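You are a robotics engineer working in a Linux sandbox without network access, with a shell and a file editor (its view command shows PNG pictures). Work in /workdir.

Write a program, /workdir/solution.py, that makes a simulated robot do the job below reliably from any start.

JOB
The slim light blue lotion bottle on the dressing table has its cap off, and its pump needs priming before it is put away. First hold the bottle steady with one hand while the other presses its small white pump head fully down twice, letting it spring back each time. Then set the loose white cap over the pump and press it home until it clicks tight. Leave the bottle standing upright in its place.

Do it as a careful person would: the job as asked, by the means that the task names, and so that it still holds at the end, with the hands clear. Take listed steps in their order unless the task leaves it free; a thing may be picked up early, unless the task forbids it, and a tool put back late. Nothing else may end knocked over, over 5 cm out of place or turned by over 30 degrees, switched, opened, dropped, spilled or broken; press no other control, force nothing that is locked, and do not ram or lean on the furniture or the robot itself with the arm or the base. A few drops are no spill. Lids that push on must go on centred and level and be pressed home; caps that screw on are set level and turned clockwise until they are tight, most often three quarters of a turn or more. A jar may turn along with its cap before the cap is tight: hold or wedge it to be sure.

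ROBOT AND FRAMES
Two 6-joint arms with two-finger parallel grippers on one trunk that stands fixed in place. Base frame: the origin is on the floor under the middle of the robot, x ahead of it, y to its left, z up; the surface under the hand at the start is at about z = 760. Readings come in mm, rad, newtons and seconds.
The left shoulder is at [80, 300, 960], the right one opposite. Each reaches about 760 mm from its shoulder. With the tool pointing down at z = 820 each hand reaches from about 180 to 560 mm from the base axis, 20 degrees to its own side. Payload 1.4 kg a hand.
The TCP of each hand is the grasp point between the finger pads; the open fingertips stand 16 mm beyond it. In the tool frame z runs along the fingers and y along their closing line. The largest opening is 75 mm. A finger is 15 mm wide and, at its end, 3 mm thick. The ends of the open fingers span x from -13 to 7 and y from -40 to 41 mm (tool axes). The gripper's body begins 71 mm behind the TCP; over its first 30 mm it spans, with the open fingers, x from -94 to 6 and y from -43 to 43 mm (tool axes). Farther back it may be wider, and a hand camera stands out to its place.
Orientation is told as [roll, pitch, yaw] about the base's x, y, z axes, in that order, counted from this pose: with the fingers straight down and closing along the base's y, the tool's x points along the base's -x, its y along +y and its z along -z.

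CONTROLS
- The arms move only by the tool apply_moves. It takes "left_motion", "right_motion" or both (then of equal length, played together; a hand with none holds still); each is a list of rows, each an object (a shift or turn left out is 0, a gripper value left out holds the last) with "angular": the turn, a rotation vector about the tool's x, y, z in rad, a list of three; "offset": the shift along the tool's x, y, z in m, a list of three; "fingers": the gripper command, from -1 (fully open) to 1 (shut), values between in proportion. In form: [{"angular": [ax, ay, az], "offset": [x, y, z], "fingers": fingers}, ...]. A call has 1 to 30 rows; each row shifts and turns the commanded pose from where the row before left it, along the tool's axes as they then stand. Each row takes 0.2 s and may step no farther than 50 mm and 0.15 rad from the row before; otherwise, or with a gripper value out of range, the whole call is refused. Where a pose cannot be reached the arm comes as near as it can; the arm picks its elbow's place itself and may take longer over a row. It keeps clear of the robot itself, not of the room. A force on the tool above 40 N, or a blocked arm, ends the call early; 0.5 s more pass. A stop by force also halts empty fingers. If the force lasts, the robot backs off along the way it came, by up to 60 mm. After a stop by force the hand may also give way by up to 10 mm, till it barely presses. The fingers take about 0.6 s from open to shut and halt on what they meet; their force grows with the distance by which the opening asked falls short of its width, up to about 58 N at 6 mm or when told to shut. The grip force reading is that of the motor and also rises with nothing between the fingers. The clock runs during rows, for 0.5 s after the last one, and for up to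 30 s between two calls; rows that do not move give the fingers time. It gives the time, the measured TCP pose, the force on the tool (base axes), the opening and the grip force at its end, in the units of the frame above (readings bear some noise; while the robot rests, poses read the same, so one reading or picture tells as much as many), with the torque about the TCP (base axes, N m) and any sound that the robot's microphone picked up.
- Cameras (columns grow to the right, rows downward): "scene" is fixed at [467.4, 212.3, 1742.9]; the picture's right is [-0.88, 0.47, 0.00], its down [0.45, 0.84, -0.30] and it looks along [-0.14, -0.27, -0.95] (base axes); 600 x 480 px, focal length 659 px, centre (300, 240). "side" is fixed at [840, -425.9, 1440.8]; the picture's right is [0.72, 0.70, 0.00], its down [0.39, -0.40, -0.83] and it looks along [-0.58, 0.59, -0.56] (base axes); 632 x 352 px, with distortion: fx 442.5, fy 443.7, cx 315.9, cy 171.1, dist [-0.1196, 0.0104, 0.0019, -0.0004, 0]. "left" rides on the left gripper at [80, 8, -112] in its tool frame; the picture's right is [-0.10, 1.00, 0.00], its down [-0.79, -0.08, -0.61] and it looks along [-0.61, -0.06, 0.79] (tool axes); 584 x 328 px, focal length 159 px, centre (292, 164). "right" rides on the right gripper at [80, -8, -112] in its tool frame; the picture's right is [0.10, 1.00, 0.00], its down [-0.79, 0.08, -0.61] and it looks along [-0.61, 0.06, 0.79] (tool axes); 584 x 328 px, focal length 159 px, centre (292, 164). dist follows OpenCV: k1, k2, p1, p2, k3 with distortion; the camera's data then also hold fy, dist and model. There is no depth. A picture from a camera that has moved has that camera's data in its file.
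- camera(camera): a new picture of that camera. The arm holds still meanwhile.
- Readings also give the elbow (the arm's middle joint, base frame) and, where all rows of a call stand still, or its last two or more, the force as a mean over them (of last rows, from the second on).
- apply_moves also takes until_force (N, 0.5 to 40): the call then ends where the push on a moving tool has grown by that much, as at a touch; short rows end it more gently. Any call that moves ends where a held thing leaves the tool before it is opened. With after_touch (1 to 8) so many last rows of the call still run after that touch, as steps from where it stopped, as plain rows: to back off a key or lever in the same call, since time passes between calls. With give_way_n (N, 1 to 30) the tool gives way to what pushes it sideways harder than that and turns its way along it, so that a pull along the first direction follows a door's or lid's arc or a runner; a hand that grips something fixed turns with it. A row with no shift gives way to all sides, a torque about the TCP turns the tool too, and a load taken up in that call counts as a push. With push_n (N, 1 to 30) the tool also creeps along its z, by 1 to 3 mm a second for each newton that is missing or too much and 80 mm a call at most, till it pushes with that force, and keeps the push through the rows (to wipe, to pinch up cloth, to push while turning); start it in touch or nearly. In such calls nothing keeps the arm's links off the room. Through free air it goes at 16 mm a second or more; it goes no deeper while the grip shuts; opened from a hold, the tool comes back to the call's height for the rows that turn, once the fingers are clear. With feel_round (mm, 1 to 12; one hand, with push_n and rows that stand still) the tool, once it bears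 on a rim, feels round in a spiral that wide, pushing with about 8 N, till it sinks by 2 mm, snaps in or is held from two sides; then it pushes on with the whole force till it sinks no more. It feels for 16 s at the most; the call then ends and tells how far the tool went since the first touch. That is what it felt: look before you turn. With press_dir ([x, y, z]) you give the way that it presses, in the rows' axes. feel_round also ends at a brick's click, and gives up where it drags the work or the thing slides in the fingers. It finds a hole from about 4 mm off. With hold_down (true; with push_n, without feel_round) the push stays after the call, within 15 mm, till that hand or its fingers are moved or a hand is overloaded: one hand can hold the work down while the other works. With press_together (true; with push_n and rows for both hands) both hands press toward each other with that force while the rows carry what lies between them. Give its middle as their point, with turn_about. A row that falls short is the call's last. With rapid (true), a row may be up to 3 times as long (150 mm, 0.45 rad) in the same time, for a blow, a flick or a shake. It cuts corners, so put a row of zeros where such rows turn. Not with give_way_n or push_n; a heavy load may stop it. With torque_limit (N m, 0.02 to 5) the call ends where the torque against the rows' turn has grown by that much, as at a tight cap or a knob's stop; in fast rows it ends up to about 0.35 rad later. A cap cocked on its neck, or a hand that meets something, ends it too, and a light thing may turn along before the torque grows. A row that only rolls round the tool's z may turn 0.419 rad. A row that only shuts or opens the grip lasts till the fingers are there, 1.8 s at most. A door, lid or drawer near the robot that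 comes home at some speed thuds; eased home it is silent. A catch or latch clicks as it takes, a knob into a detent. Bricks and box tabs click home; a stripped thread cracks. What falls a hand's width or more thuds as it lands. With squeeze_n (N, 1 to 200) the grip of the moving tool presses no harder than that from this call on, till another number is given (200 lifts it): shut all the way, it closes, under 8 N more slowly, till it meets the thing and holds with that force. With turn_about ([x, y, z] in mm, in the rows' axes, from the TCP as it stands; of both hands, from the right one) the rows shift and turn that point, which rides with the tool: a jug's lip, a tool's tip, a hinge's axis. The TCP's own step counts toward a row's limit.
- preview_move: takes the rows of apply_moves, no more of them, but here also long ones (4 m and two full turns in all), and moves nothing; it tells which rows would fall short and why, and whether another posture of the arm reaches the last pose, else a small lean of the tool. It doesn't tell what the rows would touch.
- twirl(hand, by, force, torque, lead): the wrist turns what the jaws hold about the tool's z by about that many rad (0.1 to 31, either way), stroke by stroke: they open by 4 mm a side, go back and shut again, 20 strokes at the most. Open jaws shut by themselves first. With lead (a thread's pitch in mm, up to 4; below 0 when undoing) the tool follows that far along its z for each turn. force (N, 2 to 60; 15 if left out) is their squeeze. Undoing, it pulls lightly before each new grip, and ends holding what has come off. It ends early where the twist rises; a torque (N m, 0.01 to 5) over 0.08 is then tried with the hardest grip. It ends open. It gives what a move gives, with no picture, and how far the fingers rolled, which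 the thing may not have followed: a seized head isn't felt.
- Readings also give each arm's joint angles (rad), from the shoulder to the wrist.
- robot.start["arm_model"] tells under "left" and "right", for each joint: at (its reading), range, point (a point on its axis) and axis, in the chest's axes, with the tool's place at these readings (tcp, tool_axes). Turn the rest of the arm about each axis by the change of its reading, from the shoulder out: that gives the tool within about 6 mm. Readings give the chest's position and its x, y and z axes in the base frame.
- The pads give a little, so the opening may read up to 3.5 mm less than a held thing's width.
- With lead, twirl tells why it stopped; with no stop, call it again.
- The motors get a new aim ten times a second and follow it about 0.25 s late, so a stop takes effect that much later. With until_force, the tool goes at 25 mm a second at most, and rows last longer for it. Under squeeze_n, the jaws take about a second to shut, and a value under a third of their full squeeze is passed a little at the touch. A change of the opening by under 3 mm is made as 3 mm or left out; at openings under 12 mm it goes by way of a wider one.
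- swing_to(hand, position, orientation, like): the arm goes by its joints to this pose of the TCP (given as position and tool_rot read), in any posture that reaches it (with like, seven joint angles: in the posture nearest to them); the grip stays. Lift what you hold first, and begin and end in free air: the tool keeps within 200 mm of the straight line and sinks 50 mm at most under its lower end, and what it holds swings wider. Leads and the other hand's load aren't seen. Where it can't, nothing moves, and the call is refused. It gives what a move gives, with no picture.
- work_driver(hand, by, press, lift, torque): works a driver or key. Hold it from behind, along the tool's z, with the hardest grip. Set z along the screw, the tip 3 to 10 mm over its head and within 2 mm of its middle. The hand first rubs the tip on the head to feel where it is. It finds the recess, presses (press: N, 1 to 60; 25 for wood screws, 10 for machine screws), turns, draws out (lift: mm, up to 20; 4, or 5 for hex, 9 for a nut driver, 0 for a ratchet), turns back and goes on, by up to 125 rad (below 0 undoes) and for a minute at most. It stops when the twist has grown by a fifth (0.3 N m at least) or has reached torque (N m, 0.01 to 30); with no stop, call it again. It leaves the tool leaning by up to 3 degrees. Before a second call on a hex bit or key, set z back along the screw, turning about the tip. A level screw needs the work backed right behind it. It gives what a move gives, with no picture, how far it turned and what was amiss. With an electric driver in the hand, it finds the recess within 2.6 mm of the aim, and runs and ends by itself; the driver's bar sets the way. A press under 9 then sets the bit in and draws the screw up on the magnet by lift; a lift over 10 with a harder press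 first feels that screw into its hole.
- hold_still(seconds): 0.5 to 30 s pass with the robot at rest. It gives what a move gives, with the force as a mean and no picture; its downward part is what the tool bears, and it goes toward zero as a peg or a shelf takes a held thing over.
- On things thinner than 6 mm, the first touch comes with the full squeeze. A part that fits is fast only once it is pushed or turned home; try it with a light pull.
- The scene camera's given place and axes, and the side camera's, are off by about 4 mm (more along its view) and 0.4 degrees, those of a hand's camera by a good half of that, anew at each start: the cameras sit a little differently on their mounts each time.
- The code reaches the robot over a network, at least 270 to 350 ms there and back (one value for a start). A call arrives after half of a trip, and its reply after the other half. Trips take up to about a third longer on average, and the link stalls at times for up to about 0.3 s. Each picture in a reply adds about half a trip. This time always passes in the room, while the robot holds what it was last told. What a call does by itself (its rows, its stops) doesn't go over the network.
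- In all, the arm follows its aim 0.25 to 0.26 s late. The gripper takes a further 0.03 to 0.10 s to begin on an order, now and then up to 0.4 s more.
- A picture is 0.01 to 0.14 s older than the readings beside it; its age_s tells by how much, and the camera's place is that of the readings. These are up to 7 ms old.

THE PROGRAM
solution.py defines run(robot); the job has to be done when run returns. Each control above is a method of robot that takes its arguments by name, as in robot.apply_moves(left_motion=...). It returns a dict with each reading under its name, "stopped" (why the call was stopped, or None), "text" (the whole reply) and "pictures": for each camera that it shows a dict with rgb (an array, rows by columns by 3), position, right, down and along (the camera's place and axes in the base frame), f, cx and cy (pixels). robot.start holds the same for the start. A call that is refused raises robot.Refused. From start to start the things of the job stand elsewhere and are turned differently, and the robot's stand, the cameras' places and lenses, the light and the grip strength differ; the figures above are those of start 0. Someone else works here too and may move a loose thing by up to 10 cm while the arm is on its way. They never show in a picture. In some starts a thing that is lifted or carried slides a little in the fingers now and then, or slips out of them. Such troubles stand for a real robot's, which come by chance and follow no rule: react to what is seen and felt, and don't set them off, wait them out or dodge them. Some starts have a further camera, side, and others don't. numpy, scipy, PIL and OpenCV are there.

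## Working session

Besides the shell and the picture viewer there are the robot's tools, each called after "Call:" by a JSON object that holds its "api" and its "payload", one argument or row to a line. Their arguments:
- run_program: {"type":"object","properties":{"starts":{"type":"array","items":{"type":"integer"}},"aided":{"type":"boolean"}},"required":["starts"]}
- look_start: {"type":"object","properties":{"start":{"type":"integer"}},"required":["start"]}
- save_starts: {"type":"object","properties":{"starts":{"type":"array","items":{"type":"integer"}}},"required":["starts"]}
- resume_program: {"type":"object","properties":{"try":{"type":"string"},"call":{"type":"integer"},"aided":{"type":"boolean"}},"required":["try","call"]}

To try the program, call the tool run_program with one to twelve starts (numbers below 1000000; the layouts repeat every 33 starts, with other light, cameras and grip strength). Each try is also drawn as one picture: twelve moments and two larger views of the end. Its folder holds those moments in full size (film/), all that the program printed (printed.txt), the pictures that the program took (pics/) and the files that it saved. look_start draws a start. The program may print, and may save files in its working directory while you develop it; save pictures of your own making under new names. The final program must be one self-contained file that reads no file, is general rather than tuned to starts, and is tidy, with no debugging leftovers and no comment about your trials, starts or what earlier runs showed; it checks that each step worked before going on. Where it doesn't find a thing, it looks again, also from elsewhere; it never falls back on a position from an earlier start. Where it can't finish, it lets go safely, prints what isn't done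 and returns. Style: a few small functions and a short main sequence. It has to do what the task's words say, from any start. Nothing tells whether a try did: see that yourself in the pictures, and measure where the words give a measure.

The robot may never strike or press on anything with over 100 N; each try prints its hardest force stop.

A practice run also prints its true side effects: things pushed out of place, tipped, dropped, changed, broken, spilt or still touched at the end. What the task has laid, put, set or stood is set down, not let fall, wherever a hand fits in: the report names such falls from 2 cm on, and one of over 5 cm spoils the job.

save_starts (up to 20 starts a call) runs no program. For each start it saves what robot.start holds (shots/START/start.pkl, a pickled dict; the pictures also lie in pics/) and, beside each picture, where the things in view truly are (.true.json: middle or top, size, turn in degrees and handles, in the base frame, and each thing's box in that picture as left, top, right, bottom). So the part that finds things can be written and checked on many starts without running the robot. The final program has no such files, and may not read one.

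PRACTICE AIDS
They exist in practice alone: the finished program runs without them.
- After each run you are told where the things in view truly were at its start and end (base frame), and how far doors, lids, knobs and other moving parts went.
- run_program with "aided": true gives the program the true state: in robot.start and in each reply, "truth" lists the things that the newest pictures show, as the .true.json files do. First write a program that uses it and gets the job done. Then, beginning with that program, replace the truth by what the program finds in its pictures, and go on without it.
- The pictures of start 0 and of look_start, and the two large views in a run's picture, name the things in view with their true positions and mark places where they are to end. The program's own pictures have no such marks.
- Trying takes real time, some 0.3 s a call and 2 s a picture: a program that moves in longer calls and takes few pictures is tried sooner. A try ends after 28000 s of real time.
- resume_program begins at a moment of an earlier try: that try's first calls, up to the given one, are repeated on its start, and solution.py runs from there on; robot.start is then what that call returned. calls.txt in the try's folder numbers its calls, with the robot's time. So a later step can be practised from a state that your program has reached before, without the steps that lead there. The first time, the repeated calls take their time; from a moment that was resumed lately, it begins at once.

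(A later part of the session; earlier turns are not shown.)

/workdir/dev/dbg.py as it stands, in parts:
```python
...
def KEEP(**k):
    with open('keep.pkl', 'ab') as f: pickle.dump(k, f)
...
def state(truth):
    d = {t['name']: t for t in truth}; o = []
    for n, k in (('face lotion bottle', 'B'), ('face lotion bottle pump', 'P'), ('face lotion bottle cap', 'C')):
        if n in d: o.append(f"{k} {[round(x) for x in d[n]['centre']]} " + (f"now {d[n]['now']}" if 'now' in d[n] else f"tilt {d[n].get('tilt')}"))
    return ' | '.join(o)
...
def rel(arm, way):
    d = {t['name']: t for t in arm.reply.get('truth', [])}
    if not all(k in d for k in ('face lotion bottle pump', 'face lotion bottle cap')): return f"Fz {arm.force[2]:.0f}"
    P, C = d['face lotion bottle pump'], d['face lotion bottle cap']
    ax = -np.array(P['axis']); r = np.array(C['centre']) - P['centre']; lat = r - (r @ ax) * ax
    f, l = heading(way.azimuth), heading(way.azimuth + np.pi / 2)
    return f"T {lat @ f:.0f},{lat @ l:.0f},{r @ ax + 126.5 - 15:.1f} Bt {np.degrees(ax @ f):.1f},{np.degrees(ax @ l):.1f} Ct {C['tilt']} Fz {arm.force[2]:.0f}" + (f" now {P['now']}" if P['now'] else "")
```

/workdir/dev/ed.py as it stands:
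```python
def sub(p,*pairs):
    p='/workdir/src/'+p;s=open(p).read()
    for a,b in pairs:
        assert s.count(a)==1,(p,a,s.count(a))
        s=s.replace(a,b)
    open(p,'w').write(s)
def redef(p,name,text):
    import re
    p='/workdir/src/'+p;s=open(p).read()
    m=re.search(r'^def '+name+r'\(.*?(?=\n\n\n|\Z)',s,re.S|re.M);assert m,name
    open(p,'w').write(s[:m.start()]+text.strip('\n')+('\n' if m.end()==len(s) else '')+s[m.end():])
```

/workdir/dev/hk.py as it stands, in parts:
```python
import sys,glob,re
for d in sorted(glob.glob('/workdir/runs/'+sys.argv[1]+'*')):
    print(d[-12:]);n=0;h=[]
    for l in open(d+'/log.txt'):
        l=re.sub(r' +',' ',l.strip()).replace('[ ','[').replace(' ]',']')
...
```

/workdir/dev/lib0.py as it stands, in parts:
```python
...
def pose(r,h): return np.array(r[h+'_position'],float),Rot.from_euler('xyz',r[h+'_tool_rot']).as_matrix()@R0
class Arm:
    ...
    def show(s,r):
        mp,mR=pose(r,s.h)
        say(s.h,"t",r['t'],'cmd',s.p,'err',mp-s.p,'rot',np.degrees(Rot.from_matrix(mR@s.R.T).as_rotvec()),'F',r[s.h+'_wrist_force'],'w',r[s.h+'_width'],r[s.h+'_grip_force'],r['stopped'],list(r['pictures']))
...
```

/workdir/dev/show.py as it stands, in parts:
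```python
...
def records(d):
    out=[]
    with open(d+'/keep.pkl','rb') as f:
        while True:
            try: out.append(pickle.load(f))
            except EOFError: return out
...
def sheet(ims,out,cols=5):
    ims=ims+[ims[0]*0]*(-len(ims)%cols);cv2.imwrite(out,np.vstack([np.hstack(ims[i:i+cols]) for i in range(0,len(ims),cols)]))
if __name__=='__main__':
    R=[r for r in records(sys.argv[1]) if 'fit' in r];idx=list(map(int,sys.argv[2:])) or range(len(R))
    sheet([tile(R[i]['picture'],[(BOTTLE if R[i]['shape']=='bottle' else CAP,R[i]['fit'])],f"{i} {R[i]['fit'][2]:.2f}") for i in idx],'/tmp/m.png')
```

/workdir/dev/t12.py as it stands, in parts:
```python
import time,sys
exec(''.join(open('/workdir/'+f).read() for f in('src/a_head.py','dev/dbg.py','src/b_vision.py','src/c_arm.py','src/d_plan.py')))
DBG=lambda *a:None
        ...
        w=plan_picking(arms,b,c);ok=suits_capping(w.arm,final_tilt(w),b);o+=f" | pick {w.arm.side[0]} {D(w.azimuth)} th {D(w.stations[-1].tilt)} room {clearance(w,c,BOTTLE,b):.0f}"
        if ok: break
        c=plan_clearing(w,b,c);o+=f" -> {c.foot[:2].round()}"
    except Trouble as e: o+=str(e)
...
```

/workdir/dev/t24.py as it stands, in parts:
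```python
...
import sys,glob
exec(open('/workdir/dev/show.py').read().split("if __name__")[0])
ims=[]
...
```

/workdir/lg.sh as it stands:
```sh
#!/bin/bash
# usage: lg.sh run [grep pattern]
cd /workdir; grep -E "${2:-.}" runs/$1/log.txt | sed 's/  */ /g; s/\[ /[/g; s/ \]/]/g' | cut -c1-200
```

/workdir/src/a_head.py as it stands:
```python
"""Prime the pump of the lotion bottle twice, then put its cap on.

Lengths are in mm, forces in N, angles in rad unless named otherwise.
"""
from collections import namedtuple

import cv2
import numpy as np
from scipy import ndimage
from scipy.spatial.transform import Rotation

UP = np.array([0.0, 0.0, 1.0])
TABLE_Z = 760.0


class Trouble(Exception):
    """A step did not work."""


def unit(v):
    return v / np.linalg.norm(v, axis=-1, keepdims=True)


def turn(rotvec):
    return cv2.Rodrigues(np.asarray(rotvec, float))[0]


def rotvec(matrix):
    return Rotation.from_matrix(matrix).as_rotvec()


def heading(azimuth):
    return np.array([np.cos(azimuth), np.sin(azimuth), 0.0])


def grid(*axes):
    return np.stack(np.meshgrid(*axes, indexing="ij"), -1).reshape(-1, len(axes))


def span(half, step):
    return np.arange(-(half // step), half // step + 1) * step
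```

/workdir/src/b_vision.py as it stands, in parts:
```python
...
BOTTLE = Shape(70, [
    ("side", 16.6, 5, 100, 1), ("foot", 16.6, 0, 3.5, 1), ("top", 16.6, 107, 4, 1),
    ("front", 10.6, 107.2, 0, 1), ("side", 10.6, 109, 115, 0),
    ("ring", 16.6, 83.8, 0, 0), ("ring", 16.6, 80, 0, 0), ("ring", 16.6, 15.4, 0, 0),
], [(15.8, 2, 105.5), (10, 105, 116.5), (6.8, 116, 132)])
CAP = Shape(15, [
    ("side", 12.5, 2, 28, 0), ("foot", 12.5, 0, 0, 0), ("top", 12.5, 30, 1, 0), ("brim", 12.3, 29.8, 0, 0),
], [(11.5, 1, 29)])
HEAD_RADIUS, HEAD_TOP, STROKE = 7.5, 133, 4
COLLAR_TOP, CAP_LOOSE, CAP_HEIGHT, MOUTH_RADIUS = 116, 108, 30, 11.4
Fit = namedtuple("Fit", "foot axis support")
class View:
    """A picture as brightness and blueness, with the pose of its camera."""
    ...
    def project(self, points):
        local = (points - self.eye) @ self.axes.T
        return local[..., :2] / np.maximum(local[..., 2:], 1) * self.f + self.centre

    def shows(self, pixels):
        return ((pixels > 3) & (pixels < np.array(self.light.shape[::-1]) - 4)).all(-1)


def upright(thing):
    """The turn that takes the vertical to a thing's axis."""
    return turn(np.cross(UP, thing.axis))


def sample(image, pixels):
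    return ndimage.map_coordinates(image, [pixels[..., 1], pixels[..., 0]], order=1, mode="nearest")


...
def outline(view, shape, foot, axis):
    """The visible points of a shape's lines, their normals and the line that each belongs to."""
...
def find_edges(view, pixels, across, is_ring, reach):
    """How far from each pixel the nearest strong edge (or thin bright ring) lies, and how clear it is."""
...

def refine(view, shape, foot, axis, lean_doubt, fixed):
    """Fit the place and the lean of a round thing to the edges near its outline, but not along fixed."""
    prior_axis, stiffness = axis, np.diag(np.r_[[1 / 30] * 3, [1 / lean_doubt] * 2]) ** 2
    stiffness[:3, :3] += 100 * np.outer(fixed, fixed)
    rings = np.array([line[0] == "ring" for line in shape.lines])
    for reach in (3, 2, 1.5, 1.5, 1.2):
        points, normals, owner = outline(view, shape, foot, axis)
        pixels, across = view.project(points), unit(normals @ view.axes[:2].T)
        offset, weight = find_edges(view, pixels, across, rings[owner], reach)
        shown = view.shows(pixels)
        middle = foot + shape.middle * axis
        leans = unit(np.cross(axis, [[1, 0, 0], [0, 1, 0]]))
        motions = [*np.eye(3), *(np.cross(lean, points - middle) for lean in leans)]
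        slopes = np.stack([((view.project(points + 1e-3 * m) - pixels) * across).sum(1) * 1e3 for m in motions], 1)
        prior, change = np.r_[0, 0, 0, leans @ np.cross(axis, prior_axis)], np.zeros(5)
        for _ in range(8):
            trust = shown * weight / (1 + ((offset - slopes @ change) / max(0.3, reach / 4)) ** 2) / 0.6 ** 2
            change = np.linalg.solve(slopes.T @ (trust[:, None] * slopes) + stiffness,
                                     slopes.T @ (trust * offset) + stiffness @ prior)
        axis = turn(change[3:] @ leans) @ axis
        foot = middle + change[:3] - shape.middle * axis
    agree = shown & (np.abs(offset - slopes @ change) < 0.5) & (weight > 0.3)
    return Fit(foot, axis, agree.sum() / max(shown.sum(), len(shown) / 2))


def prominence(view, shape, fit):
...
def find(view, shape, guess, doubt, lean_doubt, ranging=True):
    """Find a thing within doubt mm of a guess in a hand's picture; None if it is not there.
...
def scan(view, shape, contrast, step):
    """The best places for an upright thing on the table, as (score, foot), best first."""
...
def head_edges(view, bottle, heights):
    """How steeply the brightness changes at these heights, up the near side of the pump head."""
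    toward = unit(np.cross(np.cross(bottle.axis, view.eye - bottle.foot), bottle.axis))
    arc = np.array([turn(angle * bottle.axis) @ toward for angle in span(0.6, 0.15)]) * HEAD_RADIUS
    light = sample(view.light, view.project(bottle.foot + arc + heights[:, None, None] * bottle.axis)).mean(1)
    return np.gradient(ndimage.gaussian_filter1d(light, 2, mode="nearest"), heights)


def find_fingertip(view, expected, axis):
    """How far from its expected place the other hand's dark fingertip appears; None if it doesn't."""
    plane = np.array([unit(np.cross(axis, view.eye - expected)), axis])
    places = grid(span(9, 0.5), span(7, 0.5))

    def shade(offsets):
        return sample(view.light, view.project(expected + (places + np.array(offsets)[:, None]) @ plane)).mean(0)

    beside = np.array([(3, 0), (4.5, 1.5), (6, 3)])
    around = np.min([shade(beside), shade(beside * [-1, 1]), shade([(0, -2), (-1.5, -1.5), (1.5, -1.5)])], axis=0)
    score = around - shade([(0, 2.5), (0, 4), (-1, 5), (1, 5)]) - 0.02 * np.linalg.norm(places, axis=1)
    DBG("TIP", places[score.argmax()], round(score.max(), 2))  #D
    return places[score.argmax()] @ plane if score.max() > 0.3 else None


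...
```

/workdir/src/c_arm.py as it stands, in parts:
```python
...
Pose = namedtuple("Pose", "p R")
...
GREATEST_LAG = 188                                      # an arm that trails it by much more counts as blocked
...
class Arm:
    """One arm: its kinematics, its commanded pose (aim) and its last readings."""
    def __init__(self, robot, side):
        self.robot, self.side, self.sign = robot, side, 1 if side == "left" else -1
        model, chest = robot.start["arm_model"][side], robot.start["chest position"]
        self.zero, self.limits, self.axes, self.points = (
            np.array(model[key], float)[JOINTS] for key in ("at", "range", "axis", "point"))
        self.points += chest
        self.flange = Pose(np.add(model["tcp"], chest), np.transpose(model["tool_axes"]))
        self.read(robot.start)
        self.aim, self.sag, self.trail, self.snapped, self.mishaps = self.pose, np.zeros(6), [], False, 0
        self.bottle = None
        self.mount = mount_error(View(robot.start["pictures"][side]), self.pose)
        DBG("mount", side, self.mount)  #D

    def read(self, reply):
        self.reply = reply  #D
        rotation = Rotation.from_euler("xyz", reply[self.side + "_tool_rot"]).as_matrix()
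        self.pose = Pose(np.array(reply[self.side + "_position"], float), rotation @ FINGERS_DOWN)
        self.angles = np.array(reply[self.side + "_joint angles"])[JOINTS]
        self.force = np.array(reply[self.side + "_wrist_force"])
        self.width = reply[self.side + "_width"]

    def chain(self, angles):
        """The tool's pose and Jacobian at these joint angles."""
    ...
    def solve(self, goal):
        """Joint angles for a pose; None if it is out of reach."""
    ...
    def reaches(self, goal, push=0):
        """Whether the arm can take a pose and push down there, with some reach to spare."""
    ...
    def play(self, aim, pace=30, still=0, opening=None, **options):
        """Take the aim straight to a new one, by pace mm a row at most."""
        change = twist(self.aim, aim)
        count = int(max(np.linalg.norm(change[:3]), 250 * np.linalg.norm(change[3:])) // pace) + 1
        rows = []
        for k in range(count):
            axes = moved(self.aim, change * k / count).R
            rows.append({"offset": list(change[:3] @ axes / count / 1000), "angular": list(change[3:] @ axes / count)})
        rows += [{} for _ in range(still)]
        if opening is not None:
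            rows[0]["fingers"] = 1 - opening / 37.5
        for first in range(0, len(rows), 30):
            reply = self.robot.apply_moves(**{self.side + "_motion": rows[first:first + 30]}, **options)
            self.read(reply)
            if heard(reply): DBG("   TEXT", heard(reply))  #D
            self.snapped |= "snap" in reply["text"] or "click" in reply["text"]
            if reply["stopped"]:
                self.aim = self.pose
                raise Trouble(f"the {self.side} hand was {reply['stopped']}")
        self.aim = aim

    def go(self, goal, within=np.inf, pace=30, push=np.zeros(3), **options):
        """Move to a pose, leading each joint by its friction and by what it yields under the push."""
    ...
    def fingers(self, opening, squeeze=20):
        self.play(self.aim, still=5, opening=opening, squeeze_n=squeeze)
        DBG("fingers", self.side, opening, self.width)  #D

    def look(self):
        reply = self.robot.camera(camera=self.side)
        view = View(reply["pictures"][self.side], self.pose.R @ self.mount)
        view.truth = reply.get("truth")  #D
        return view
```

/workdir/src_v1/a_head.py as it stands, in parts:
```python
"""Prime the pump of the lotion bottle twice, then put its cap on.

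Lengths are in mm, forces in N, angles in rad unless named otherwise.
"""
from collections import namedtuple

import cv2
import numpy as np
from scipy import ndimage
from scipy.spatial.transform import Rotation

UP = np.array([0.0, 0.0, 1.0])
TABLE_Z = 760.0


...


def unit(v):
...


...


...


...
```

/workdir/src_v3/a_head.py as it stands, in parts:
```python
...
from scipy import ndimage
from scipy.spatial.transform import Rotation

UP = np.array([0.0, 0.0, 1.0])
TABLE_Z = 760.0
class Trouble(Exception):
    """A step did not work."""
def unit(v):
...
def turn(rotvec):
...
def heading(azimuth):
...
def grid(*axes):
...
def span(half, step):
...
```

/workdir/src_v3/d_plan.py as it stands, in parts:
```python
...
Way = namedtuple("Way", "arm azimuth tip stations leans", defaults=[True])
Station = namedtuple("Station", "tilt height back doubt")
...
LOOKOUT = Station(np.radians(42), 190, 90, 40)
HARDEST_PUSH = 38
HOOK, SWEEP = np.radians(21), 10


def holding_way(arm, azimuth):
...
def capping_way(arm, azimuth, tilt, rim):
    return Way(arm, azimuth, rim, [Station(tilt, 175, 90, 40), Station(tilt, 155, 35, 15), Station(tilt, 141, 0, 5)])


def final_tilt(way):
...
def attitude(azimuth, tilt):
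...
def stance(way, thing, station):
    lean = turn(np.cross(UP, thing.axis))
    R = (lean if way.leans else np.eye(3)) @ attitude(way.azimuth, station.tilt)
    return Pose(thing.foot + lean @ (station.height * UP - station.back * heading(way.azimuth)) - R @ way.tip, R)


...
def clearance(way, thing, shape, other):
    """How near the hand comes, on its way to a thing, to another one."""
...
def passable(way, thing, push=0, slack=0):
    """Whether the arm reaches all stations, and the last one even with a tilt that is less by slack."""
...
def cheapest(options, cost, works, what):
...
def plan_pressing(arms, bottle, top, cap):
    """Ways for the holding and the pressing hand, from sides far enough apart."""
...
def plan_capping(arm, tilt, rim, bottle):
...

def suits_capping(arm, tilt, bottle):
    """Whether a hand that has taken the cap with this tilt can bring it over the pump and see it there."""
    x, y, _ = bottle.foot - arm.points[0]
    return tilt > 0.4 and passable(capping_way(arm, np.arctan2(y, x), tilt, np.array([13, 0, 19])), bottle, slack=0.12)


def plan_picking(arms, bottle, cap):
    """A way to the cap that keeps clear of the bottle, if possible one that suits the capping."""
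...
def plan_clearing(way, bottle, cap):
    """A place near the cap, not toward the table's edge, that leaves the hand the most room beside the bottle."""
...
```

```bash
cd /workdir; cat > dev/t28.py <<'E'
# bottle fits with outline: run idx... (appends rows to /tmp/rows)
import sys
exec(open('/workdir/dev/show.py').read().split("if __name__")[0])
ims=[]
for spec in sys.argv[1:]:
  d,idx=spec.split(':')
  R=[r for r in records('runs/'+d) if r.get('shape')=='bottle']
  for i in map(int,idx.split(',')):
    r=R[i];v=View(r['picture']);foot,axis,sup=r['fit']
    near=abs(v.eye[2]-foot[2])<110
    c=v.project(foot+(120 if near else 85)*axis);z=3.4 if near else 2.4;size=250
    M=np.array([[-z,0,size/2+z*c[0]],[0,-z,size/2+z*c[1]]],float)
    im=cv2.warpAffine(np.ascontiguousarray(r['picture']['rgb'][...,::-1]),M,(size,size),flags=cv2.INTER_CUBIC)
    for p in v.project(outline(v,BOTTLE,foot,axis)[0])[::2]: cv2.circle(im,tuple(map(int,np.round(M@np.r_[p,1]))),1,(0,0,255),-1)
    cv2.putText(im,f"{d[-3:]} {i} {sup:.2f}",(3,13),0,0.45,(0,255,255),1);ims.append(im)
sheet(ims,'/tmp/m.png',6)
E
python3 dev/t28.py 025_start122:31,32,33,37,38,39 025_start115:20,21,25,26,13,14 025_start105:38,42,43,44,45,47; ./lg.sh 025_start122 '' | awk '/PLAN hold right \[70/{f=1} /PLAN hold left/{f=0} f' | grep find | head -10
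```

```text
find bottle 0.75 0.83 moved [-9.4 8.5 -2.5] -> [354.6 88.5 757.5] [-0.1 1.2]
find bottle 0.85 0.84 moved [-0. -4.4 3.7] -> [354.6 84.1 761.2] [0. 0.1]
find bottle 0.5 0.83 moved [-9.6 6.7 -12.6] -> [354.4 86.7 747.4] [1.8 -2.3]
find bottle 0.44 0.69 moved [0.4 0.4 -0.2] -> [354.7 87.2 747.2] [2.4 -2.6]
find bottle 0.42 0.72 moved [1.1 0.6 0.5] -> [355.8 87.7 747.7] [2.5 -2.2]
find bottle 0.81 0.85 moved [-1.4 1.5 -0.] -> [353.2 85.6 761.2] [-0.1 -0.]
find bottle 0.82 0.86 moved [-0.3 0.3 -0.3] -> [352.9 85.9 760.9] [-0. -0.2]
find bottle 0.86 0.82 moved [-0.5 0.1 0.6] -> [352.3 85.9 761.5] [-0. -0.1]
find bottle 0.36 0.61 moved [1.6 0.7 -1.3] -> [356.9 88.6 746.4] [1.5 -0.9]
find bottle 0.85 0.84 moved [-0. 0.1 0.] -> [352.3 86.1 761.6] [-0. -0.1]
```

View /tmp/m.png

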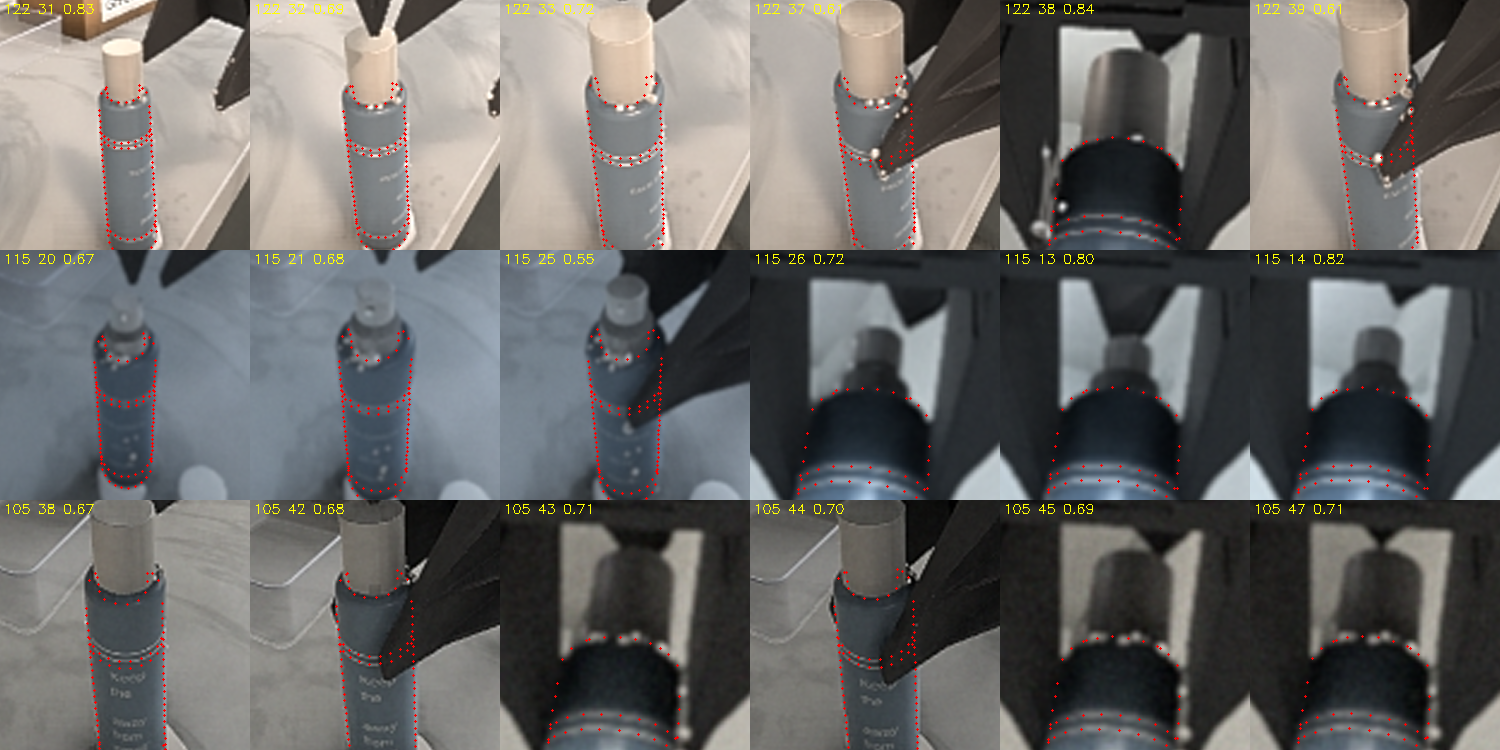

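```bash
cd /workdir; cat > dev/t29.py <<'E'
# head crops with height ticks and the edge profile
import sys
exec(open('/workdir/dev/show.py').read().split("if __name__")[0])
np.set_printoptions(precision=0,suppress=True,linewidth=250)
ims=[];H=np.arange(120,138.1,1)
for spec in sys.argv[1:]:
  d,idx=spec.split(':')
  R=[r for r in records('runs/'+d) if r.get('shape')=='bottle']
  for i in map(int,idx.split(',')):
    r=R[i];v=View(r['picture']);foot,axis,sup=r['fit']
    c=v.project(foot+126*axis);z=7;size=250
    M=np.array([[-z,0,size/2+z*c[0]],[0,-z,size/2+z*c[1]]],float)
    im=cv2.warpAffine(np.ascontiguousarray(r['picture']['rgb'][...,::-1]),M,(size,size),flags=cv2.INTER_CUBIC)
    im=np.clip(255*(im/np.percentile(im,99.5))**0.6,0,255).astype(np.uint8)
    t=unit(np.cross(np.cross(axis,v.eye-foot),axis))
    for h in(133,129):
      for a in(-1.2,-0.6,0,0.6,1.2): cv2.circle(im,tuple(map(int,np.round(M@np.r_[v.project(foot+h*axis+7.5*turn(a*axis)@t),1]))),1,(0,0,255),-1)
    cv2.putText(im,f"{d[-3:]} {i} {sup:.2f}",(3,13),0,0.45,(0,255,255),1);ims.append(im)
sheet(ims,'/tmp/m.png',6)
E
python3 dev/t29.py 025_start115:12,13,14,15,16,45 025_start105:10,11,12,13,14,14 025_start118:12,13,14,15,16,16
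```

```text
(no output)
```

View /tmp/m.png

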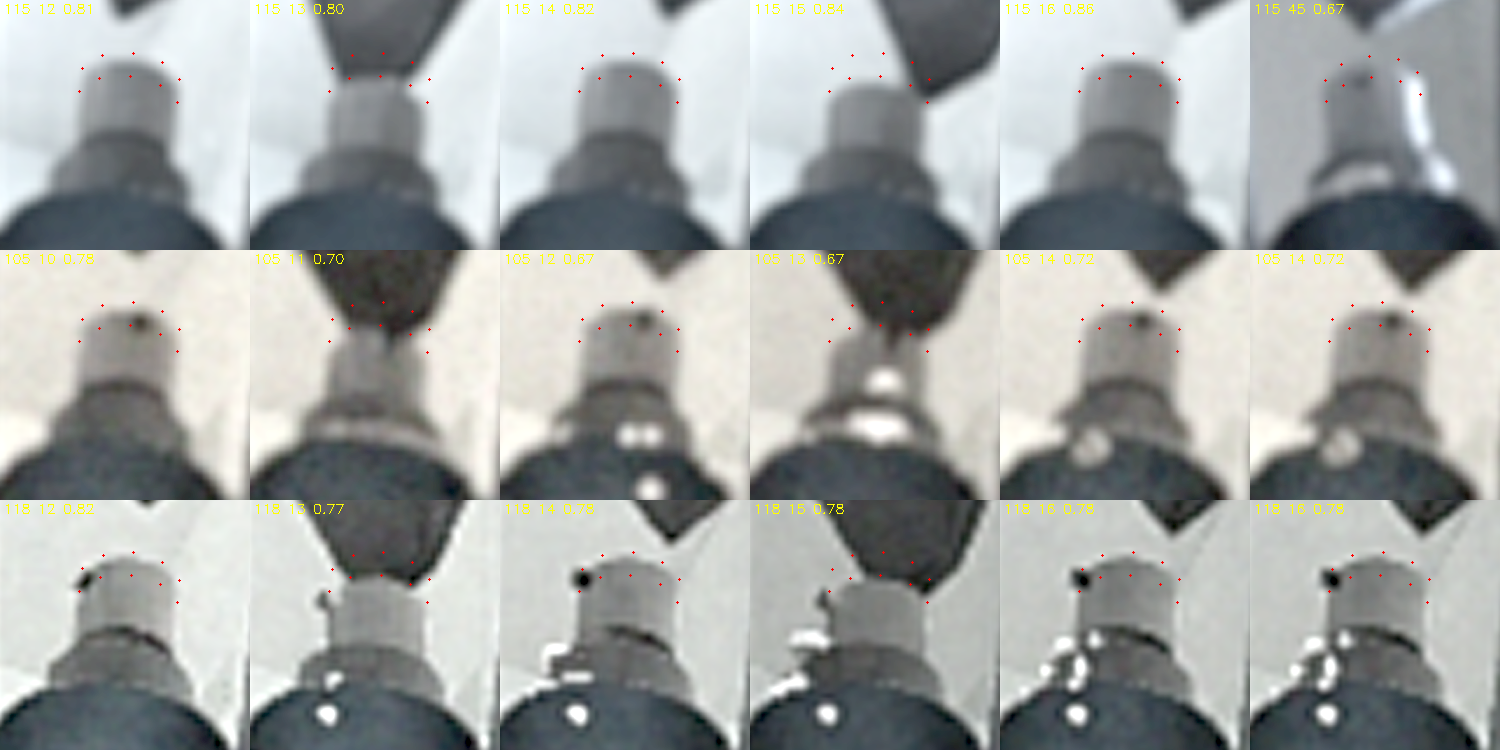

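```bash
cd /workdir; python3 - <<'E'
exec(open('/workdir/dev/ed.py').read())
redef('b_vision.py','refine','''
def refine(view, shape, foot, axis, lean_doubt, fixed):
    """Fit a round thing to the edges near its outline; it neither shifts nor leans along fixed."""
    prior_axis, leans = axis, unit(np.cross(axis, [[1, 0, 0], [0, 1, 0]]))
    pitch = leans @ np.cross(fixed, axis)
    stiffness = block_diag(np.eye(3) / 30 ** 2 + 100 * np.outer(fixed, fixed),
                           np.eye(2) / lean_doubt ** 2 + 1e6 * np.outer(pitch, pitch))
    rings = np.array([line[0] == "ring" for line in shape.lines])
    for reach in (3, 2, 1.5, 1.5, 1.2):
        points, normals, owner = outline(view, shape, foot, axis)
        pixels, across = view.project(points), unit(normals @ view.axes[:2].T)
        offset, weight = find_edges(view, pixels, across, rings[owner], reach)
        shown, middle = view.shows(pixels), foot + shape.middle * axis
        motions = [*np.eye(3), *(np.cross(lean, points - middle) for lean in leans)]
        slopes = np.stack([((view.project(points + 1e-3 * m) - pixels) * across).sum(1) * 1e3 for m in motions], 1)
        prior, change = np.r_[0, 0, 0, leans @ np.cross(axis, prior_axis)], np.zeros(5)
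        for _ in range(8):
            trust = shown * weight / (1 + ((offset - slopes @ change) / max(0.3, reach / 4)) ** 2) / 0.6 ** 2
            change = np.linalg.solve(slopes.T @ (trust[:, None] * slopes) + stiffness,
                                     slopes.T @ (trust * offset) + stiffness @ prior)
        axis = turn(change[3:] @ leans) @ axis
        foot = middle + change[:3] - shape.middle * axis
    agree = shown & (np.abs(offset - slopes @ change) < 0.5) & (weight > 0.3)
    return Fit(foot, axis, agree.sum() / max(shown.sum(), len(shown) / 2))
''')
redef('b_vision.py','find_fingertip','''
def find_fingertip(view, guess, doubt):
    """Find the other hand's dark fingertip near a guess; None if it doesn't show."""
    plane = np.array([unit(np.cross(guess.axis, view.eye - guess.foot)), guess.axis])
    places = grid(span(doubt, 0.5), span(doubt, 0.5))

    def shade(offsets):
        return sample(view.light, view.project(guess.foot + (places + np.array(offsets)[:, None]) @ plane)).mean(0)

    beside = np.array([(3, 0), (4.5, 1.5), (6, 3)])
    around = np.min([shade(beside), shade(beside * [-1, 1]), shade([(0, -2), (-1.5, -1.5), (1.5, -1.5)])], axis=0)
    scores = around - shade([(0, 2.5), (0, 4), (-1, 5), (1, 5)]) - 0.02 * np.linalg.norm(places, axis=1)
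    tip = Fit(guess.foot + places[scores.argmax()] @ plane, guess.axis, scores.max())
    KEEP(watch=view.picture, tip=tuple(tip), guess=tuple(guess), doubt=doubt)  #D
    DBG("TIP", places[scores.argmax()], round(scores.max(), 2))  #D
    return tip if tip.support > 0.3 else None
''')
sub('a_head.py',("from scipy.spatial","from scipy.linalg import block_diag\nfrom scipy.spatial"))
sub('c_arm.py',("""        self.read(robot.start)
        self.aim, self.sag, self.trail, self.snapped, self.mishaps = self.pose, np.zeros(6), [], False, 0
        self.bottle = None
""","""        self.heard_click = False
        self.read(robot.start)
        self.aim, self.sag, self.mishaps = self.pose, np.zeros(6), 0
        self.trail = []         # the poses by which the hand came in
        self.bottle = None      # where this arm finds the bottle; no two arms or cameras quite agree
"""),
("""        self.width = reply[self.side + "_width"]
""","""        self.width = reply[self.side + "_width"]
        self.heard_click |= "snap" in reply["text"] or "click" in reply["text"]
"""),
("""            self.snapped |= "snap" in reply["text"] or "click" in reply["text"]
""",""),
("""        view = View(reply["pictures"][self.side], self.pose.R @ self.mount)
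""","""        self.read(reply)
        view = View(reply["pictures"][self.side], self.pose.R @ self.mount)
"""))
sub('d_plan.py',("HOOK, SWEEP = np.radians(21), 10\n",""),
("    lean = turn(np.cross(UP, thing.axis))\n","    lean = upright(thing)\n"),
("    return Way(arm, azimuth, rim, [Station(tilt, 175, 90, 40), Station(tilt, 155, 35, 15), Station(tilt, 141, 0, 5)])",
 "    return Way(arm, azimuth, rim, [Station(tilt, 175, 90, 40), Station(tilt, 155, 35, 15), Station(tilt, 141, 0, 5)])"),
("def suits_capping(",'''def plan_watching(arm, azimuth, bottle):
    """A way to look up into the cap's mouth, about square to the way of the hand that brings it."""
    ways = [holding_way(arm, azimuth - arm.sign * np.radians(apart)) for apart in range(60, 121, 10)]
    return cheapest([way._replace(stations=way.stations[:2]) for way in ways], lambda way: abs(np.cos(way.azimuth - azimuth)),
                    lambda way: passable(way, bottle), "a view of the pump")


def suits_capping('''))
E
cat > src/e_job.py <<'E'


# ---------------------------------------------------------------- finding things

class Job:
    """What is known and what is done so far."""

    def __init__(self, robot):
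        self.robot = robot
        self.arms = [Arm(robot, side) for side in ("left", "right")]
        self.worker, self.helper = self.arms    # one presses, picks or caps; the other holds or watches
        self.bottle = self.cap = None           # where they were last seen from afar
        self.grip = self.taken = None           # the cap in the worker's tool frame, and how it was picked up
        self.strokes, self.offers, self.cap_set = 0, 0, False

    def choose(self, worker):
        self.worker, self.helper = sorted(self.arms, key=lambda arm: arm is not worker)

    def cap_tight(self):
        return self.cap_set and self.worker.heard_click


def retrace(arm):
    while arm.trail:
        arm.go(arm.trail.pop(), pace=20)


def withdraw(arm):
    """Go back the way the hand came, then out of the scene camera's way."""
    retrace(arm)
    if arm.pose.p[2] < TABLE_Z + 170:
        arm.go(Pose(np.r_[arm.pose.p[:2], TABLE_Z + 185], arm.pose.R))
    rest = Pose(np.array([370, 350 * arm.sign, TABLE_Z + 210]), attitude(-0.3 * arm.sign, 0.6))
    if np.linalg.norm(rest.p - arm.pose.p) > 20:
        arm.go(rest)


def let_go(job):
    """Lift the working hand off, open the one that may hold the bottle, and take both away."""
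    withdraw(job.worker)
    if job.helper.width < 70:
        job.helper.fingers(75)
    withdraw(job.helper)


def overviews(job):
    """Pictures of the table: the scene camera's, then, as long as more are asked for, the hands'."""
    reply = job.robot.camera(camera="scene")
    KEEP(scene=reply["pictures"]["scene"], truth=reply.get("truth"))  #D
    DBG("truth", state(reply.get("truth", [])))  #D
    yield View(reply["pictures"]["scene"])
    for arm in job.arms:
        arm.go(Pose(np.array([400, 130 * arm.sign, TABLE_Z + 230]), attitude(-0.5 * arm.sign, 0.7)))
        view = arm.look()
        withdraw(arm)
        yield view


def spot_bottle(view, last):
    found = [Fit(foot, UP, score + 0.2 * bool(last and np.linalg.norm(foot - last.foot) < 20))
             for score, foot in scan(view, BOTTLE, blue_contrast, 3)]
    DBG("survey bottle", [(round(float(f.support), 2), f.foot) for f in found[:2]])  #D
    bottle = max(found, key=lambda fit: fit.support)
    return bottle if bottle.support > 0.38 else None


def spot_cap(view, bottle):
    covered = view.project(bottle.foot + np.arange(0, 140, 10)[:, None] * UP)
    for score, foot in scan(view, CAP, edge_contrast, 1.5):
        apart = np.linalg.norm(covered - view.project(foot + 20 * UP), axis=1).min()
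        if score > 0.55 and apart / view.f * np.linalg.norm(foot - view.eye) > 20:
            DBG("survey cap", round(score, 2), foot)  #D
            return Fit(foot, UP, score)
    return None


def survey(job, with_cap):
    """Find the bottle, and the cap on the table, in one picture."""
    for view in overviews(job):
        bottle = spot_bottle(view, job.bottle)
        cap = spot_cap(view, bottle) if bottle and with_cap else None
        if bottle and (cap or not with_cap):
            job.bottle, job.cap = bottle, cap
            return
    raise Trouble("the bottle or its cap is not to be seen")


def sight(view, shape, guess, doubt, ranging=True):
    lean_doubt = 0.015 + doubt / 900 if shape is BOTTLE else 0.002
    thing = find(view, shape, guess, doubt, lean_doubt, ranging)
    if thing is None:
        raise Trouble(f"the {'bottle' if shape is BOTTLE else 'cap'} is not where it was")
    return thing


def approach(way, shape, thing, stations):
    """Go from station to station, looking at the thing from each. Returns where the arm finds it."""
    for station in stations:
        for _ in range(2 if station.doubt < 6 else 1):
            goal = stance(way, thing, station)
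            if np.linalg.norm(goal.p - way.arm.pose.p) > 1.5:
                way.arm.go(goal, within=station.doubt / 4, pace=min(station.doubt + 5, 30))
                thing = sight(way.arm.look(), shape, thing, station.doubt)
        way.arm.trail.append(goal)
    return thing


def see_bottle(arm, ranging=False):
    view = arm.look()
    arm.bottle = sight(view, BOTTLE, arm.bottle, 8, ranging)
    return view


def cross_check(job, view, thing, finder, doubt):
    """Have the helper find a thing that the worker's view shows by the bottle, and so mend that view's depth.

    Returns the thing's axis as the helper sees it; None if it doesn't.
    """
    side = see_bottle(job.helper)
    bottle, transfer = job.worker.bottle, upright(job.helper.bottle) @ upright(job.worker.bottle).T
    guess = Fit(job.helper.bottle.foot + transfer @ (thing.foot - bottle.foot), transfer @ thing.axis, 1)
    found = finder(side, guess, doubt)
    if found is None:
        return None
    rays = unit(thing.foot - view.eye), unit(found.foot - side.eye) @ transfer
    own, other = (np.eye(3) - np.outer(ray, ray) for ray in rays)
    error = np.linalg.solve(own + other, other @ ((found.foot - guess.foot) @ transfer))
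    DBG("CROSS", error, round(found.support, 2))  #D
    job.worker.bottle = bottle._replace(foot=bottle.foot - error)
    return found.axis @ transfer


# ---------------------------------------------------------------- holding and pressing

def over(way, height):
    return stance(way, way.arm.bottle, way.stations[-1]._replace(height=height))


def aim_fingertip(job, way, top):
    """Centre the pressing fingertip over the bottle's top by the cameras of both hands."""
    arm = job.worker
    for _ in range(5):
        arm.go(over(way, top + 14), within=1.5, pace=10)
        view, tip = see_bottle(arm), arm.pose.p + arm.pose.R @ way.tip
        cross_check(job, view, arm.bottle._replace(foot=tip), find_fingertip, 9)
        DBG("AIM", (tip - arm.bottle.foot) @ upright(arm.bottle))  #D
        if np.linalg.norm(np.cross(tip - arm.bottle.foot, arm.bottle.axis)) < 4:
            return
    raise Trouble("the fingertip does not settle over the bottle")


def follow_bottle(job):
    """Look at the held bottle, and tell the worker how its top has shifted."""
    before, view = job.helper.bottle, see_bottle(job.helper, ranging=True)
    shift = job.helper.bottle.foot - before.foot + HEAD_TOP * (job.helper.bottle.axis - before.axis)
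    DBG("SHIFT", shift)  #D
    job.worker.bottle = job.worker.bottle._replace(foot=job.worker.bottle.foot + shift * [1, 1, 0])
    return view


def take_hold(job, top):
    """Bring one hand's fingertip over the bottle's top and grip the bottle with the other."""
    holding, pressing = plan_pressing(job.arms, job.bottle, top, job.cap)
    job.choose(pressing.arm)
    DBG("PLAN hold", job.helper.side, np.degrees(np.array([holding.azimuth, pressing.azimuth, pressing.stations[-1].tilt])))  #D
    job.helper.fingers(75)
    job.worker.fingers(0)
    job.helper.bottle = approach(holding, BOTTLE, job.bottle, holding.stations[:2])
    job.worker.bottle = approach(pressing, BOTTLE, job.bottle, pressing.stations)
    aim_fingertip(job, pressing, top)
    job.helper.bottle = approach(holding, BOTTLE, job.helper.bottle, holding.stations[2:])
    job.helper.fingers(0, squeeze=30)
    if not 28 < job.helper.width < 37:
        raise Trouble("the bottle is not in the hand")
    return pressing


def push_down(way, height, enough):
    """Press on the bottle's top with the fingertip, harder and harder till it is enough."""
    arm, touch, push = way.arm, over(way, height), 14
    arm.go(over(way, height + 9), within=1.5, pace=8)
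    arm.go(touch, pace=5)
    for _ in range(6):
        arm.go(touch, pace=10, push=-push * UP, still=2)
        lag = np.linalg.norm(arm.aim.p - arm.pose.p)
        DBG("PUSH", round(push), round(lag), arm.force, state(arm.reply.get("truth", [])))  #D
        more = min(33 - arm.force[2], push * (GREATEST_LAG / lag - 1), 12)
        if enough() or more < 1:
            return
        push += more


def prime(job):
    """Hold the bottle and work the pump, watching its head with the holding hand's camera."""
    survey(job, with_cap=True)
    way = take_hold(job, HEAD_TOP)
    heights = np.arange(HEAD_TOP - 7, HEAD_TOP + 2, 0.25)

    def edges():
        return head_edges(follow_bottle(job), job.helper.bottle, heights)

    at_rest = edges()
    while job.strokes < 2:
        push_down(way, HEAD_TOP - STROKE / 2, lambda: way.arm.force[2] > 27)
        pressed, force = edges(), way.arm.force[2]
        way.arm.go(over(way, HEAD_TOP + 10), within=2, pace=15)
        released, edge = edges(), np.abs(pressed).argmax()
        change = abs(pressed[edge] - at_rest[edge])
        DBG("STROKE", heights[edge], round(at_rest[edge], 2), round(pressed[edge], 2), round(released[edge], 2), force)  #D
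        if force < 15 or change < 0.04 or heights[edge] > HEAD_TOP - STROKE / 2:
            raise Trouble("the pump head did not go down")
        if abs(released[edge] - pressed[edge]) < 0.3 * change:
            raise Trouble("the pump head did not spring back")
        job.strokes += 1


def press_cap(job):
    """Hold the bottle and press the cap home."""
    survey(job, with_cap=False)
    top = CAP_LOOSE + CAP_HEIGHT
    way = take_hold(job, top)
    follow_bottle(job)
    job.worker.heard_click = False
    push_down(way, top - 1, job.cap_tight)
    way.arm.go(over(way, top + 10), pace=15)
    if not job.cap_tight():
        raise Trouble("the cap did not click")


# ---------------------------------------------------------------- handling the cap

# The cap fits the collar more closely than the arm can be placed, so it is offered tipped. Each step tells
# the rim's height, the tip and how far the rim is to nudge the collar on, to be sure that they touch.
TIP, OFFSET = np.radians(18), 3.5
SEATING = [(COLLAR_TOP, TIP, 2.5), (COLLAR_TOP - 1, 0.65 * TIP, 2.5), (COLLAR_TOP - 4, 0.45 * TIP, 2),
           (CAP_LOOSE + 1.5, 0.15 * TIP, 1), (CAP_LOOSE, 0, 0)]


def cap_in_hand(job, view, ranging=False):
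    """Find the cap between the fingers anew, as it may have slid."""
    arm = job.worker
    if not 20 < arm.width < 28:
        job.grip = None
        raise Trouble("the cap is not in the hand")
    guess = Fit(arm.pose.p + arm.pose.R @ job.grip.foot, arm.pose.R @ job.grip.axis, 1)
    cap = find(view, CAP, guess, 6, 0.02, ranging) or guess
    job.grip = Fit((cap.foot - arm.pose.p) @ arm.pose.R, cap.axis @ arm.pose.R, cap.support)
    DBG("GRIP", job.grip.foot, np.degrees(grip_tilt(job.grip)).round(1), round(cap.support, 2))  #D
    return cap


def grip_tilt(grip):
    return np.arctan2(-grip.axis[0], -grip.axis[2])


def cap_stance(way, thing, grip, height, back=0, tip=0):
    """The pose that puts the cap's rim at a height over a thing's foot, its near side tipped down."""
    return stance(way._replace(tip=grip.foot), thing, Station(grip_tilt(grip) + tip, height, back, 0))


def release_cap(job):
    job.worker.fingers(50)
    job.grip = None


def put_down(job, way, spot):
    """Stand the cap on the table."""
    way.arm.go(cap_stance(way, spot, job.grip, 10), within=2, pace=15)
    way.arm.go(cap_stance(way, spot, job.grip, -2), pace=4, push=-UP)
    release_cap(job)
    way.arm.trail = [stance(way, spot, station) for station in way.stations[:2]]


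def put_back(job):
    """Stand the cap where it was taken from."""
    way, spot = job.taken
    for station in way.stations[:2]:
        way.arm.go(stance(way, spot, station), pace=20)
    put_down(job, way, spot)


def pick_cap(job):
    """Take the cap up; where it stands too close to the bottle for a good grip, only move it aside."""
    survey(job, with_cap=True)
    way = plan_picking(job.arms, job.bottle, job.cap)
    job.choose(way.arm)
    arm = way.arm
    DBG("PLAN pick", arm.side, np.degrees(np.array([way.azimuth, way.stations[-1].tilt])), round(clearance(way, job.cap, BOTTLE, job.bottle)))  #D
    arm.fingers(46)
    arm.go(stance(way, job.bottle, LOOKOUT))
    bottle = sight(arm.look(), BOTTLE, job.bottle, LOOKOUT.doubt)
    guess = bottle._replace(foot=bottle.foot + upright(bottle) @ (job.cap.foot - job.bottle.foot))
    cap = approach(way, CAP, guess, way.stations)
    arm.fingers(0)
    job.grip, job.taken = Fit((cap.foot - arm.pose.p) @ arm.pose.R, cap.axis @ arm.pose.R, 1), (way, cap)
    job.offers = 0
    cap_in_hand(job, arm.look(), ranging=True)
    if suits_capping(arm, final_tilt(way), job.bottle):
        retrace(arm)
    else:
        arm.go(cap_stance(way, cap, job.grip, 12), pace=10)
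        put_down(job, way, plan_clearing(way, bottle, cap))


def rim_place(job, way, cap):
    """Where the cap's rim is from the bottle's foot: ahead along the way, to its left, and up."""
    return (cap.foot - job.worker.bottle.foot) @ upright(job.worker.bottle) @ turn(way.azimuth * UP)


def line_up(job, way, height, back, tip, within):
    """Bring the cap's rim to a place by the bottle's top, as the cameras of both hands see it."""
    arm, whole_mouth_shows = job.worker, height > HEAD_TOP
    for _ in range(4):
        arm.go(cap_stance(way, arm.bottle, job.grip, height, back, tip), within=within, pace=6)
        view = see_bottle(arm)
        cap = cap_in_hand(job, view)
        axis = cross_check(job, view, cap, find_mouth, 10 if whole_mouth_shows else 4)
        skew = 0
        if whole_mouth_shows and axis is not None:
            job.grip, skew = job.grip._replace(axis=axis @ arm.pose.R), np.linalg.norm(axis - cap.axis)
        miss = rim_place(job, way, cap) - [-back, 0, height]
        DBG("ALIGN V", rim_place(job, way, cap), round(np.degrees(skew)), rel(arm, way))  #D
        if np.linalg.norm(miss * [0.6, 1, 1]) < within and skew < 0.1:
            return


def seat_cap(job, way, standing):
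    """Catch the collar with the tipped cap's near rim, then level and lower the cap. Tells whether it is on."""
    arm, ahead = job.worker, 0
    line_up(job, way, HEAD_TOP + 8, 0, 0, 3)
    line_up(job, way, COLLAR_TOP + 7, OFFSET, TIP, 2.5)
    line_up(job, way, COLLAR_TOP + 0.8, OFFSET, TIP, 1)
    for height, tip, nudge in SEATING:
        push = 0.5 * (height < COLLAR_TOP - 2)
        arm.go(cap_stance(way, arm.bottle, job.grip, height, -ahead - nudge, tip), pace=3, push=-push * UP)
        see_bottle(job.helper)
        nudged = COLLAR_TOP * (job.helper.bottle.axis - standing) @ heading(way.azimuth)
        ahead += np.clip(nudge - nudged, -5, 3)
        DBG("HOOK %.1f" % nudged, rel(job.helper, way))  #D
    _, left, height = rim_place(job, way, cap_in_hand(job, see_bottle(arm)))
    DBG("SEAT %.1f %.1f" % (left, height), rel(arm, way))  #D
    return abs(left) < 2.5 and abs(height - CAP_LOOSE) < 4


def set_cap(job):
    """Put the cap over the pump and the collar, and let go of it once it is seen to sit there."""
    arm, helper = job.worker, job.helper
    job.offers += 1
    way = plan_capping(arm, grip_tilt(job.grip), job.grip.foot, job.bottle)
    watching = plan_watching(helper, way.azimuth, job.bottle)
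    DBG("PLAN cap", np.degrees(np.array([way.azimuth, way.stations[-1].tilt, watching.azimuth])))  #D
    arm.bottle = approach(way, BOTTLE, job.bottle, way.stations[:2])
    helper.fingers(75)
    helper.bottle = approach(watching, BOTTLE, job.bottle, watching.stations)
    arm.trail.append(cap_stance(way, arm.bottle, job.grip, HEAD_TOP + 20))
    standing = helper.bottle.axis
    for _ in range(4):
        if seat_cap(job, way, standing):
            release_cap(job)
            DBG("RELEASED", rel(arm, way))  #D
            job.cap_set = True
            return
        arm.go(Pose(arm.pose.p + 20 * arm.bottle.axis, arm.pose.R), pace=4)
    raise Trouble("the cap does not go over the collar")


# ---------------------------------------------------------------- the main sequence

def next_step(job):
    if job.strokes < 2:
        prime(job)
    elif job.cap_set:
        press_cap(job)
    elif job.grip and job.offers >= 2:
        put_back(job)
    elif job.grip:
        survey(job, with_cap=False)
        set_cap(job)
    else:
        pick_cap(job)
        if job.grip:
            set_cap(job)


def attempt(step, job):
    """Do a step and tell whether it worked."""
    try:
        step(job)
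        return True
    except (Trouble, job.robot.Refused) as trouble:
        print("Trouble:", trouble)
        DBG("TROUBLE", trouble)  #D
        job.worker.mishaps += 1
        return False


def clear_hands(job):
    return any(attempt(let_go, job) for _ in range(4))


def report(job):
    standing = attempt(lambda job: survey(job, with_cap=False), job)
    left = [what for what, done in (("priming the pump twice", job.strokes >= 2), ("setting the cap on", job.cap_set),
                                    ("pressing the cap home", job.cap_tight()), ("leaving the bottle upright", standing))
            if not done]
    print("Not done: " + ", ".join(left) if left else "The pump is primed and the cap is on tight.")


def run(robot):
    job = Job(robot)
    clear_hands(job)
    for _ in range(12):
        attempt(next_step, job)
        clear_hands(job)
        if job.cap_tight():
            break
    if job.grip:
        attempt(put_back, job)
        clear_hands(job)
    report(job)
    DBG("END", job.strokes, job.cap_tight(), state(robot.camera(camera="scene").get("truth", [])))  #D
E
cat > dev/sum.py <<'E'
# compact summary of logs: sum.py runprefix
import sys,glob,re,numpy as np
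for d in sorted(glob.glob('/workdir/runs/'+sys.argv[1]+'*')):
    o=[];last=None;al=0;hook=[];skew=None;tip=''
    try: L=open(d+'/log.txt').read().split('\n')
    except FileNotFoundError: print(d,'no log'); continue
    for l in L:
        l=re.sub(r' +',' ',l).replace('[ ','[').replace(' ]',']')
        m=re.search(r'B \[(\d+), (-?\d+), (-?\d+)\]',l)
        if m:
            p=np.array(list(map(int,m.groups())))
            if last is None: last=p0=p
            if np.linalg.norm(p-last)>8: o.append(f"MOVED{(p-last).tolist()}".replace(' ',''));last=p
        if l.startswith('PLAN'): o.append('|| '+re.sub(r'\.\d?','',l[5:]))
        elif l.startswith('TIP'): x,y,s=map(float,re.sub(r'[\[\]]','',l[4:]).split());tip=f"({x:.0f},{y:.0f})" if s>0.3 else '?'
        elif l.startswith('AIM'): o.append(f"aim{tip}{np.linalg.norm(list(map(float,l[5:-1].split()))[:2]):.0f}")
        elif l.startswith('PUSH'):
            f=re.match(r'PUSH \d+ \d+ \[\S+ \S+ (\S+)\]',l).group(1);n=re.search(r'now (\S+)',l);F=f"{float(f):.0f}N"+(f"/{abs(float(n.group(1))):.1f}" if n and float(n.group(1)) else '')
            if o[-1].endswith('/4.0') and F.endswith('/4.0'): o[-1]=o[-1][:-4]+'-'+F
            else: o.append(F)
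        elif l.startswith('STROKE'): o.append('S'+l.split()[1]+';')
        elif l.startswith('ALIGN'):
            al+=1;A=l
            if skew is None: skew=re.search(r'\] (\d+)',l).group(1)
        elif l.startswith('HOOK'): hook.append(f"{float(l.split()[1]):.0f}")
        elif l.startswith('SEAT'): o.append(f"al{al} sk{skew} h{','.join(hook)} {re.sub(r' (Ct|Fz).*','',l[5:])};");al=0;hook=[];skew=None
        elif l.startswith('TROUBLE'): o.append('!!'+l[8:]+'!!')
        elif 'TEXT' in l: o.append(l.strip()[14:60].strip("']"))
        elif l.startswith('END'): o.append('|| '+' '.join(l.split()[:3])+(f" d{np.linalg.norm(p-p0):.0f} "+re.sub(r'.*C \[\d+, -?\d+, ','z',l) if m else ''))
    print(d.split('_start')[-1]+':',*o)
E
./mk.sh src/d_plan.py src/e_job.py
python3 - <<'E'
s=open('/workdir/dev/t12.py').read()
s=s.replace("        if ok: break\n","        if ok:\n            k=plan_capping(w.arm,final_tilt(w),np.array([15,0,17]),b);v=plan_watching([a for a in arms if a is not w.arm][0],k.azimuth,b);o+=f' | cap {D(k.azimuth)} watch {D(v.azimuth)}'+''.join('.' if w.arm.reaches(stance(k,b,Station(final_tilt(w)+t,h,0,0))) else 'X' for t,h in((0.32,123),(0.32,116),(0,108)));break\n")
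open('/workdir/dev/t12.py','w').write(s)
E
cd dev; python3 t12.py | sed 's/.*| cap/cap/' | tr '\n' ';'
```

```text
cap -30 watch 60...;cap -30 watch 60...;cap 30 watch -60...;cap 30 watch -60...;cap 20 watch -70...;cap -20 watch 60...;cap -20 watch 70...;cap 30 watch -60...;cap -30 watch 60...;cap -30 watch 60...;cap -30 watch 60...;cap 20 watch -60...;cap -40 watch 50...;cap 20 watch -70...;cap -30 watch 60...;cap -40 watch 50...;cap -20 watch 70...;cap -40 watch 50...;cap -50 watch 40...;cap -30 watch 60...;cap 40 watch -50...;cap 30 watch -60...;cap -40 watch 50...;cap -40 watch 50...;cap -30 watch 60...;cap -40 watch 50...;cap -50 watch 50...;cap -30 watch 60...;cap 30 watch -60...;cap -50 watch 40...;cap 20 watch -60...;cap -40 watch 50...;cap 30 watch -60...;
```

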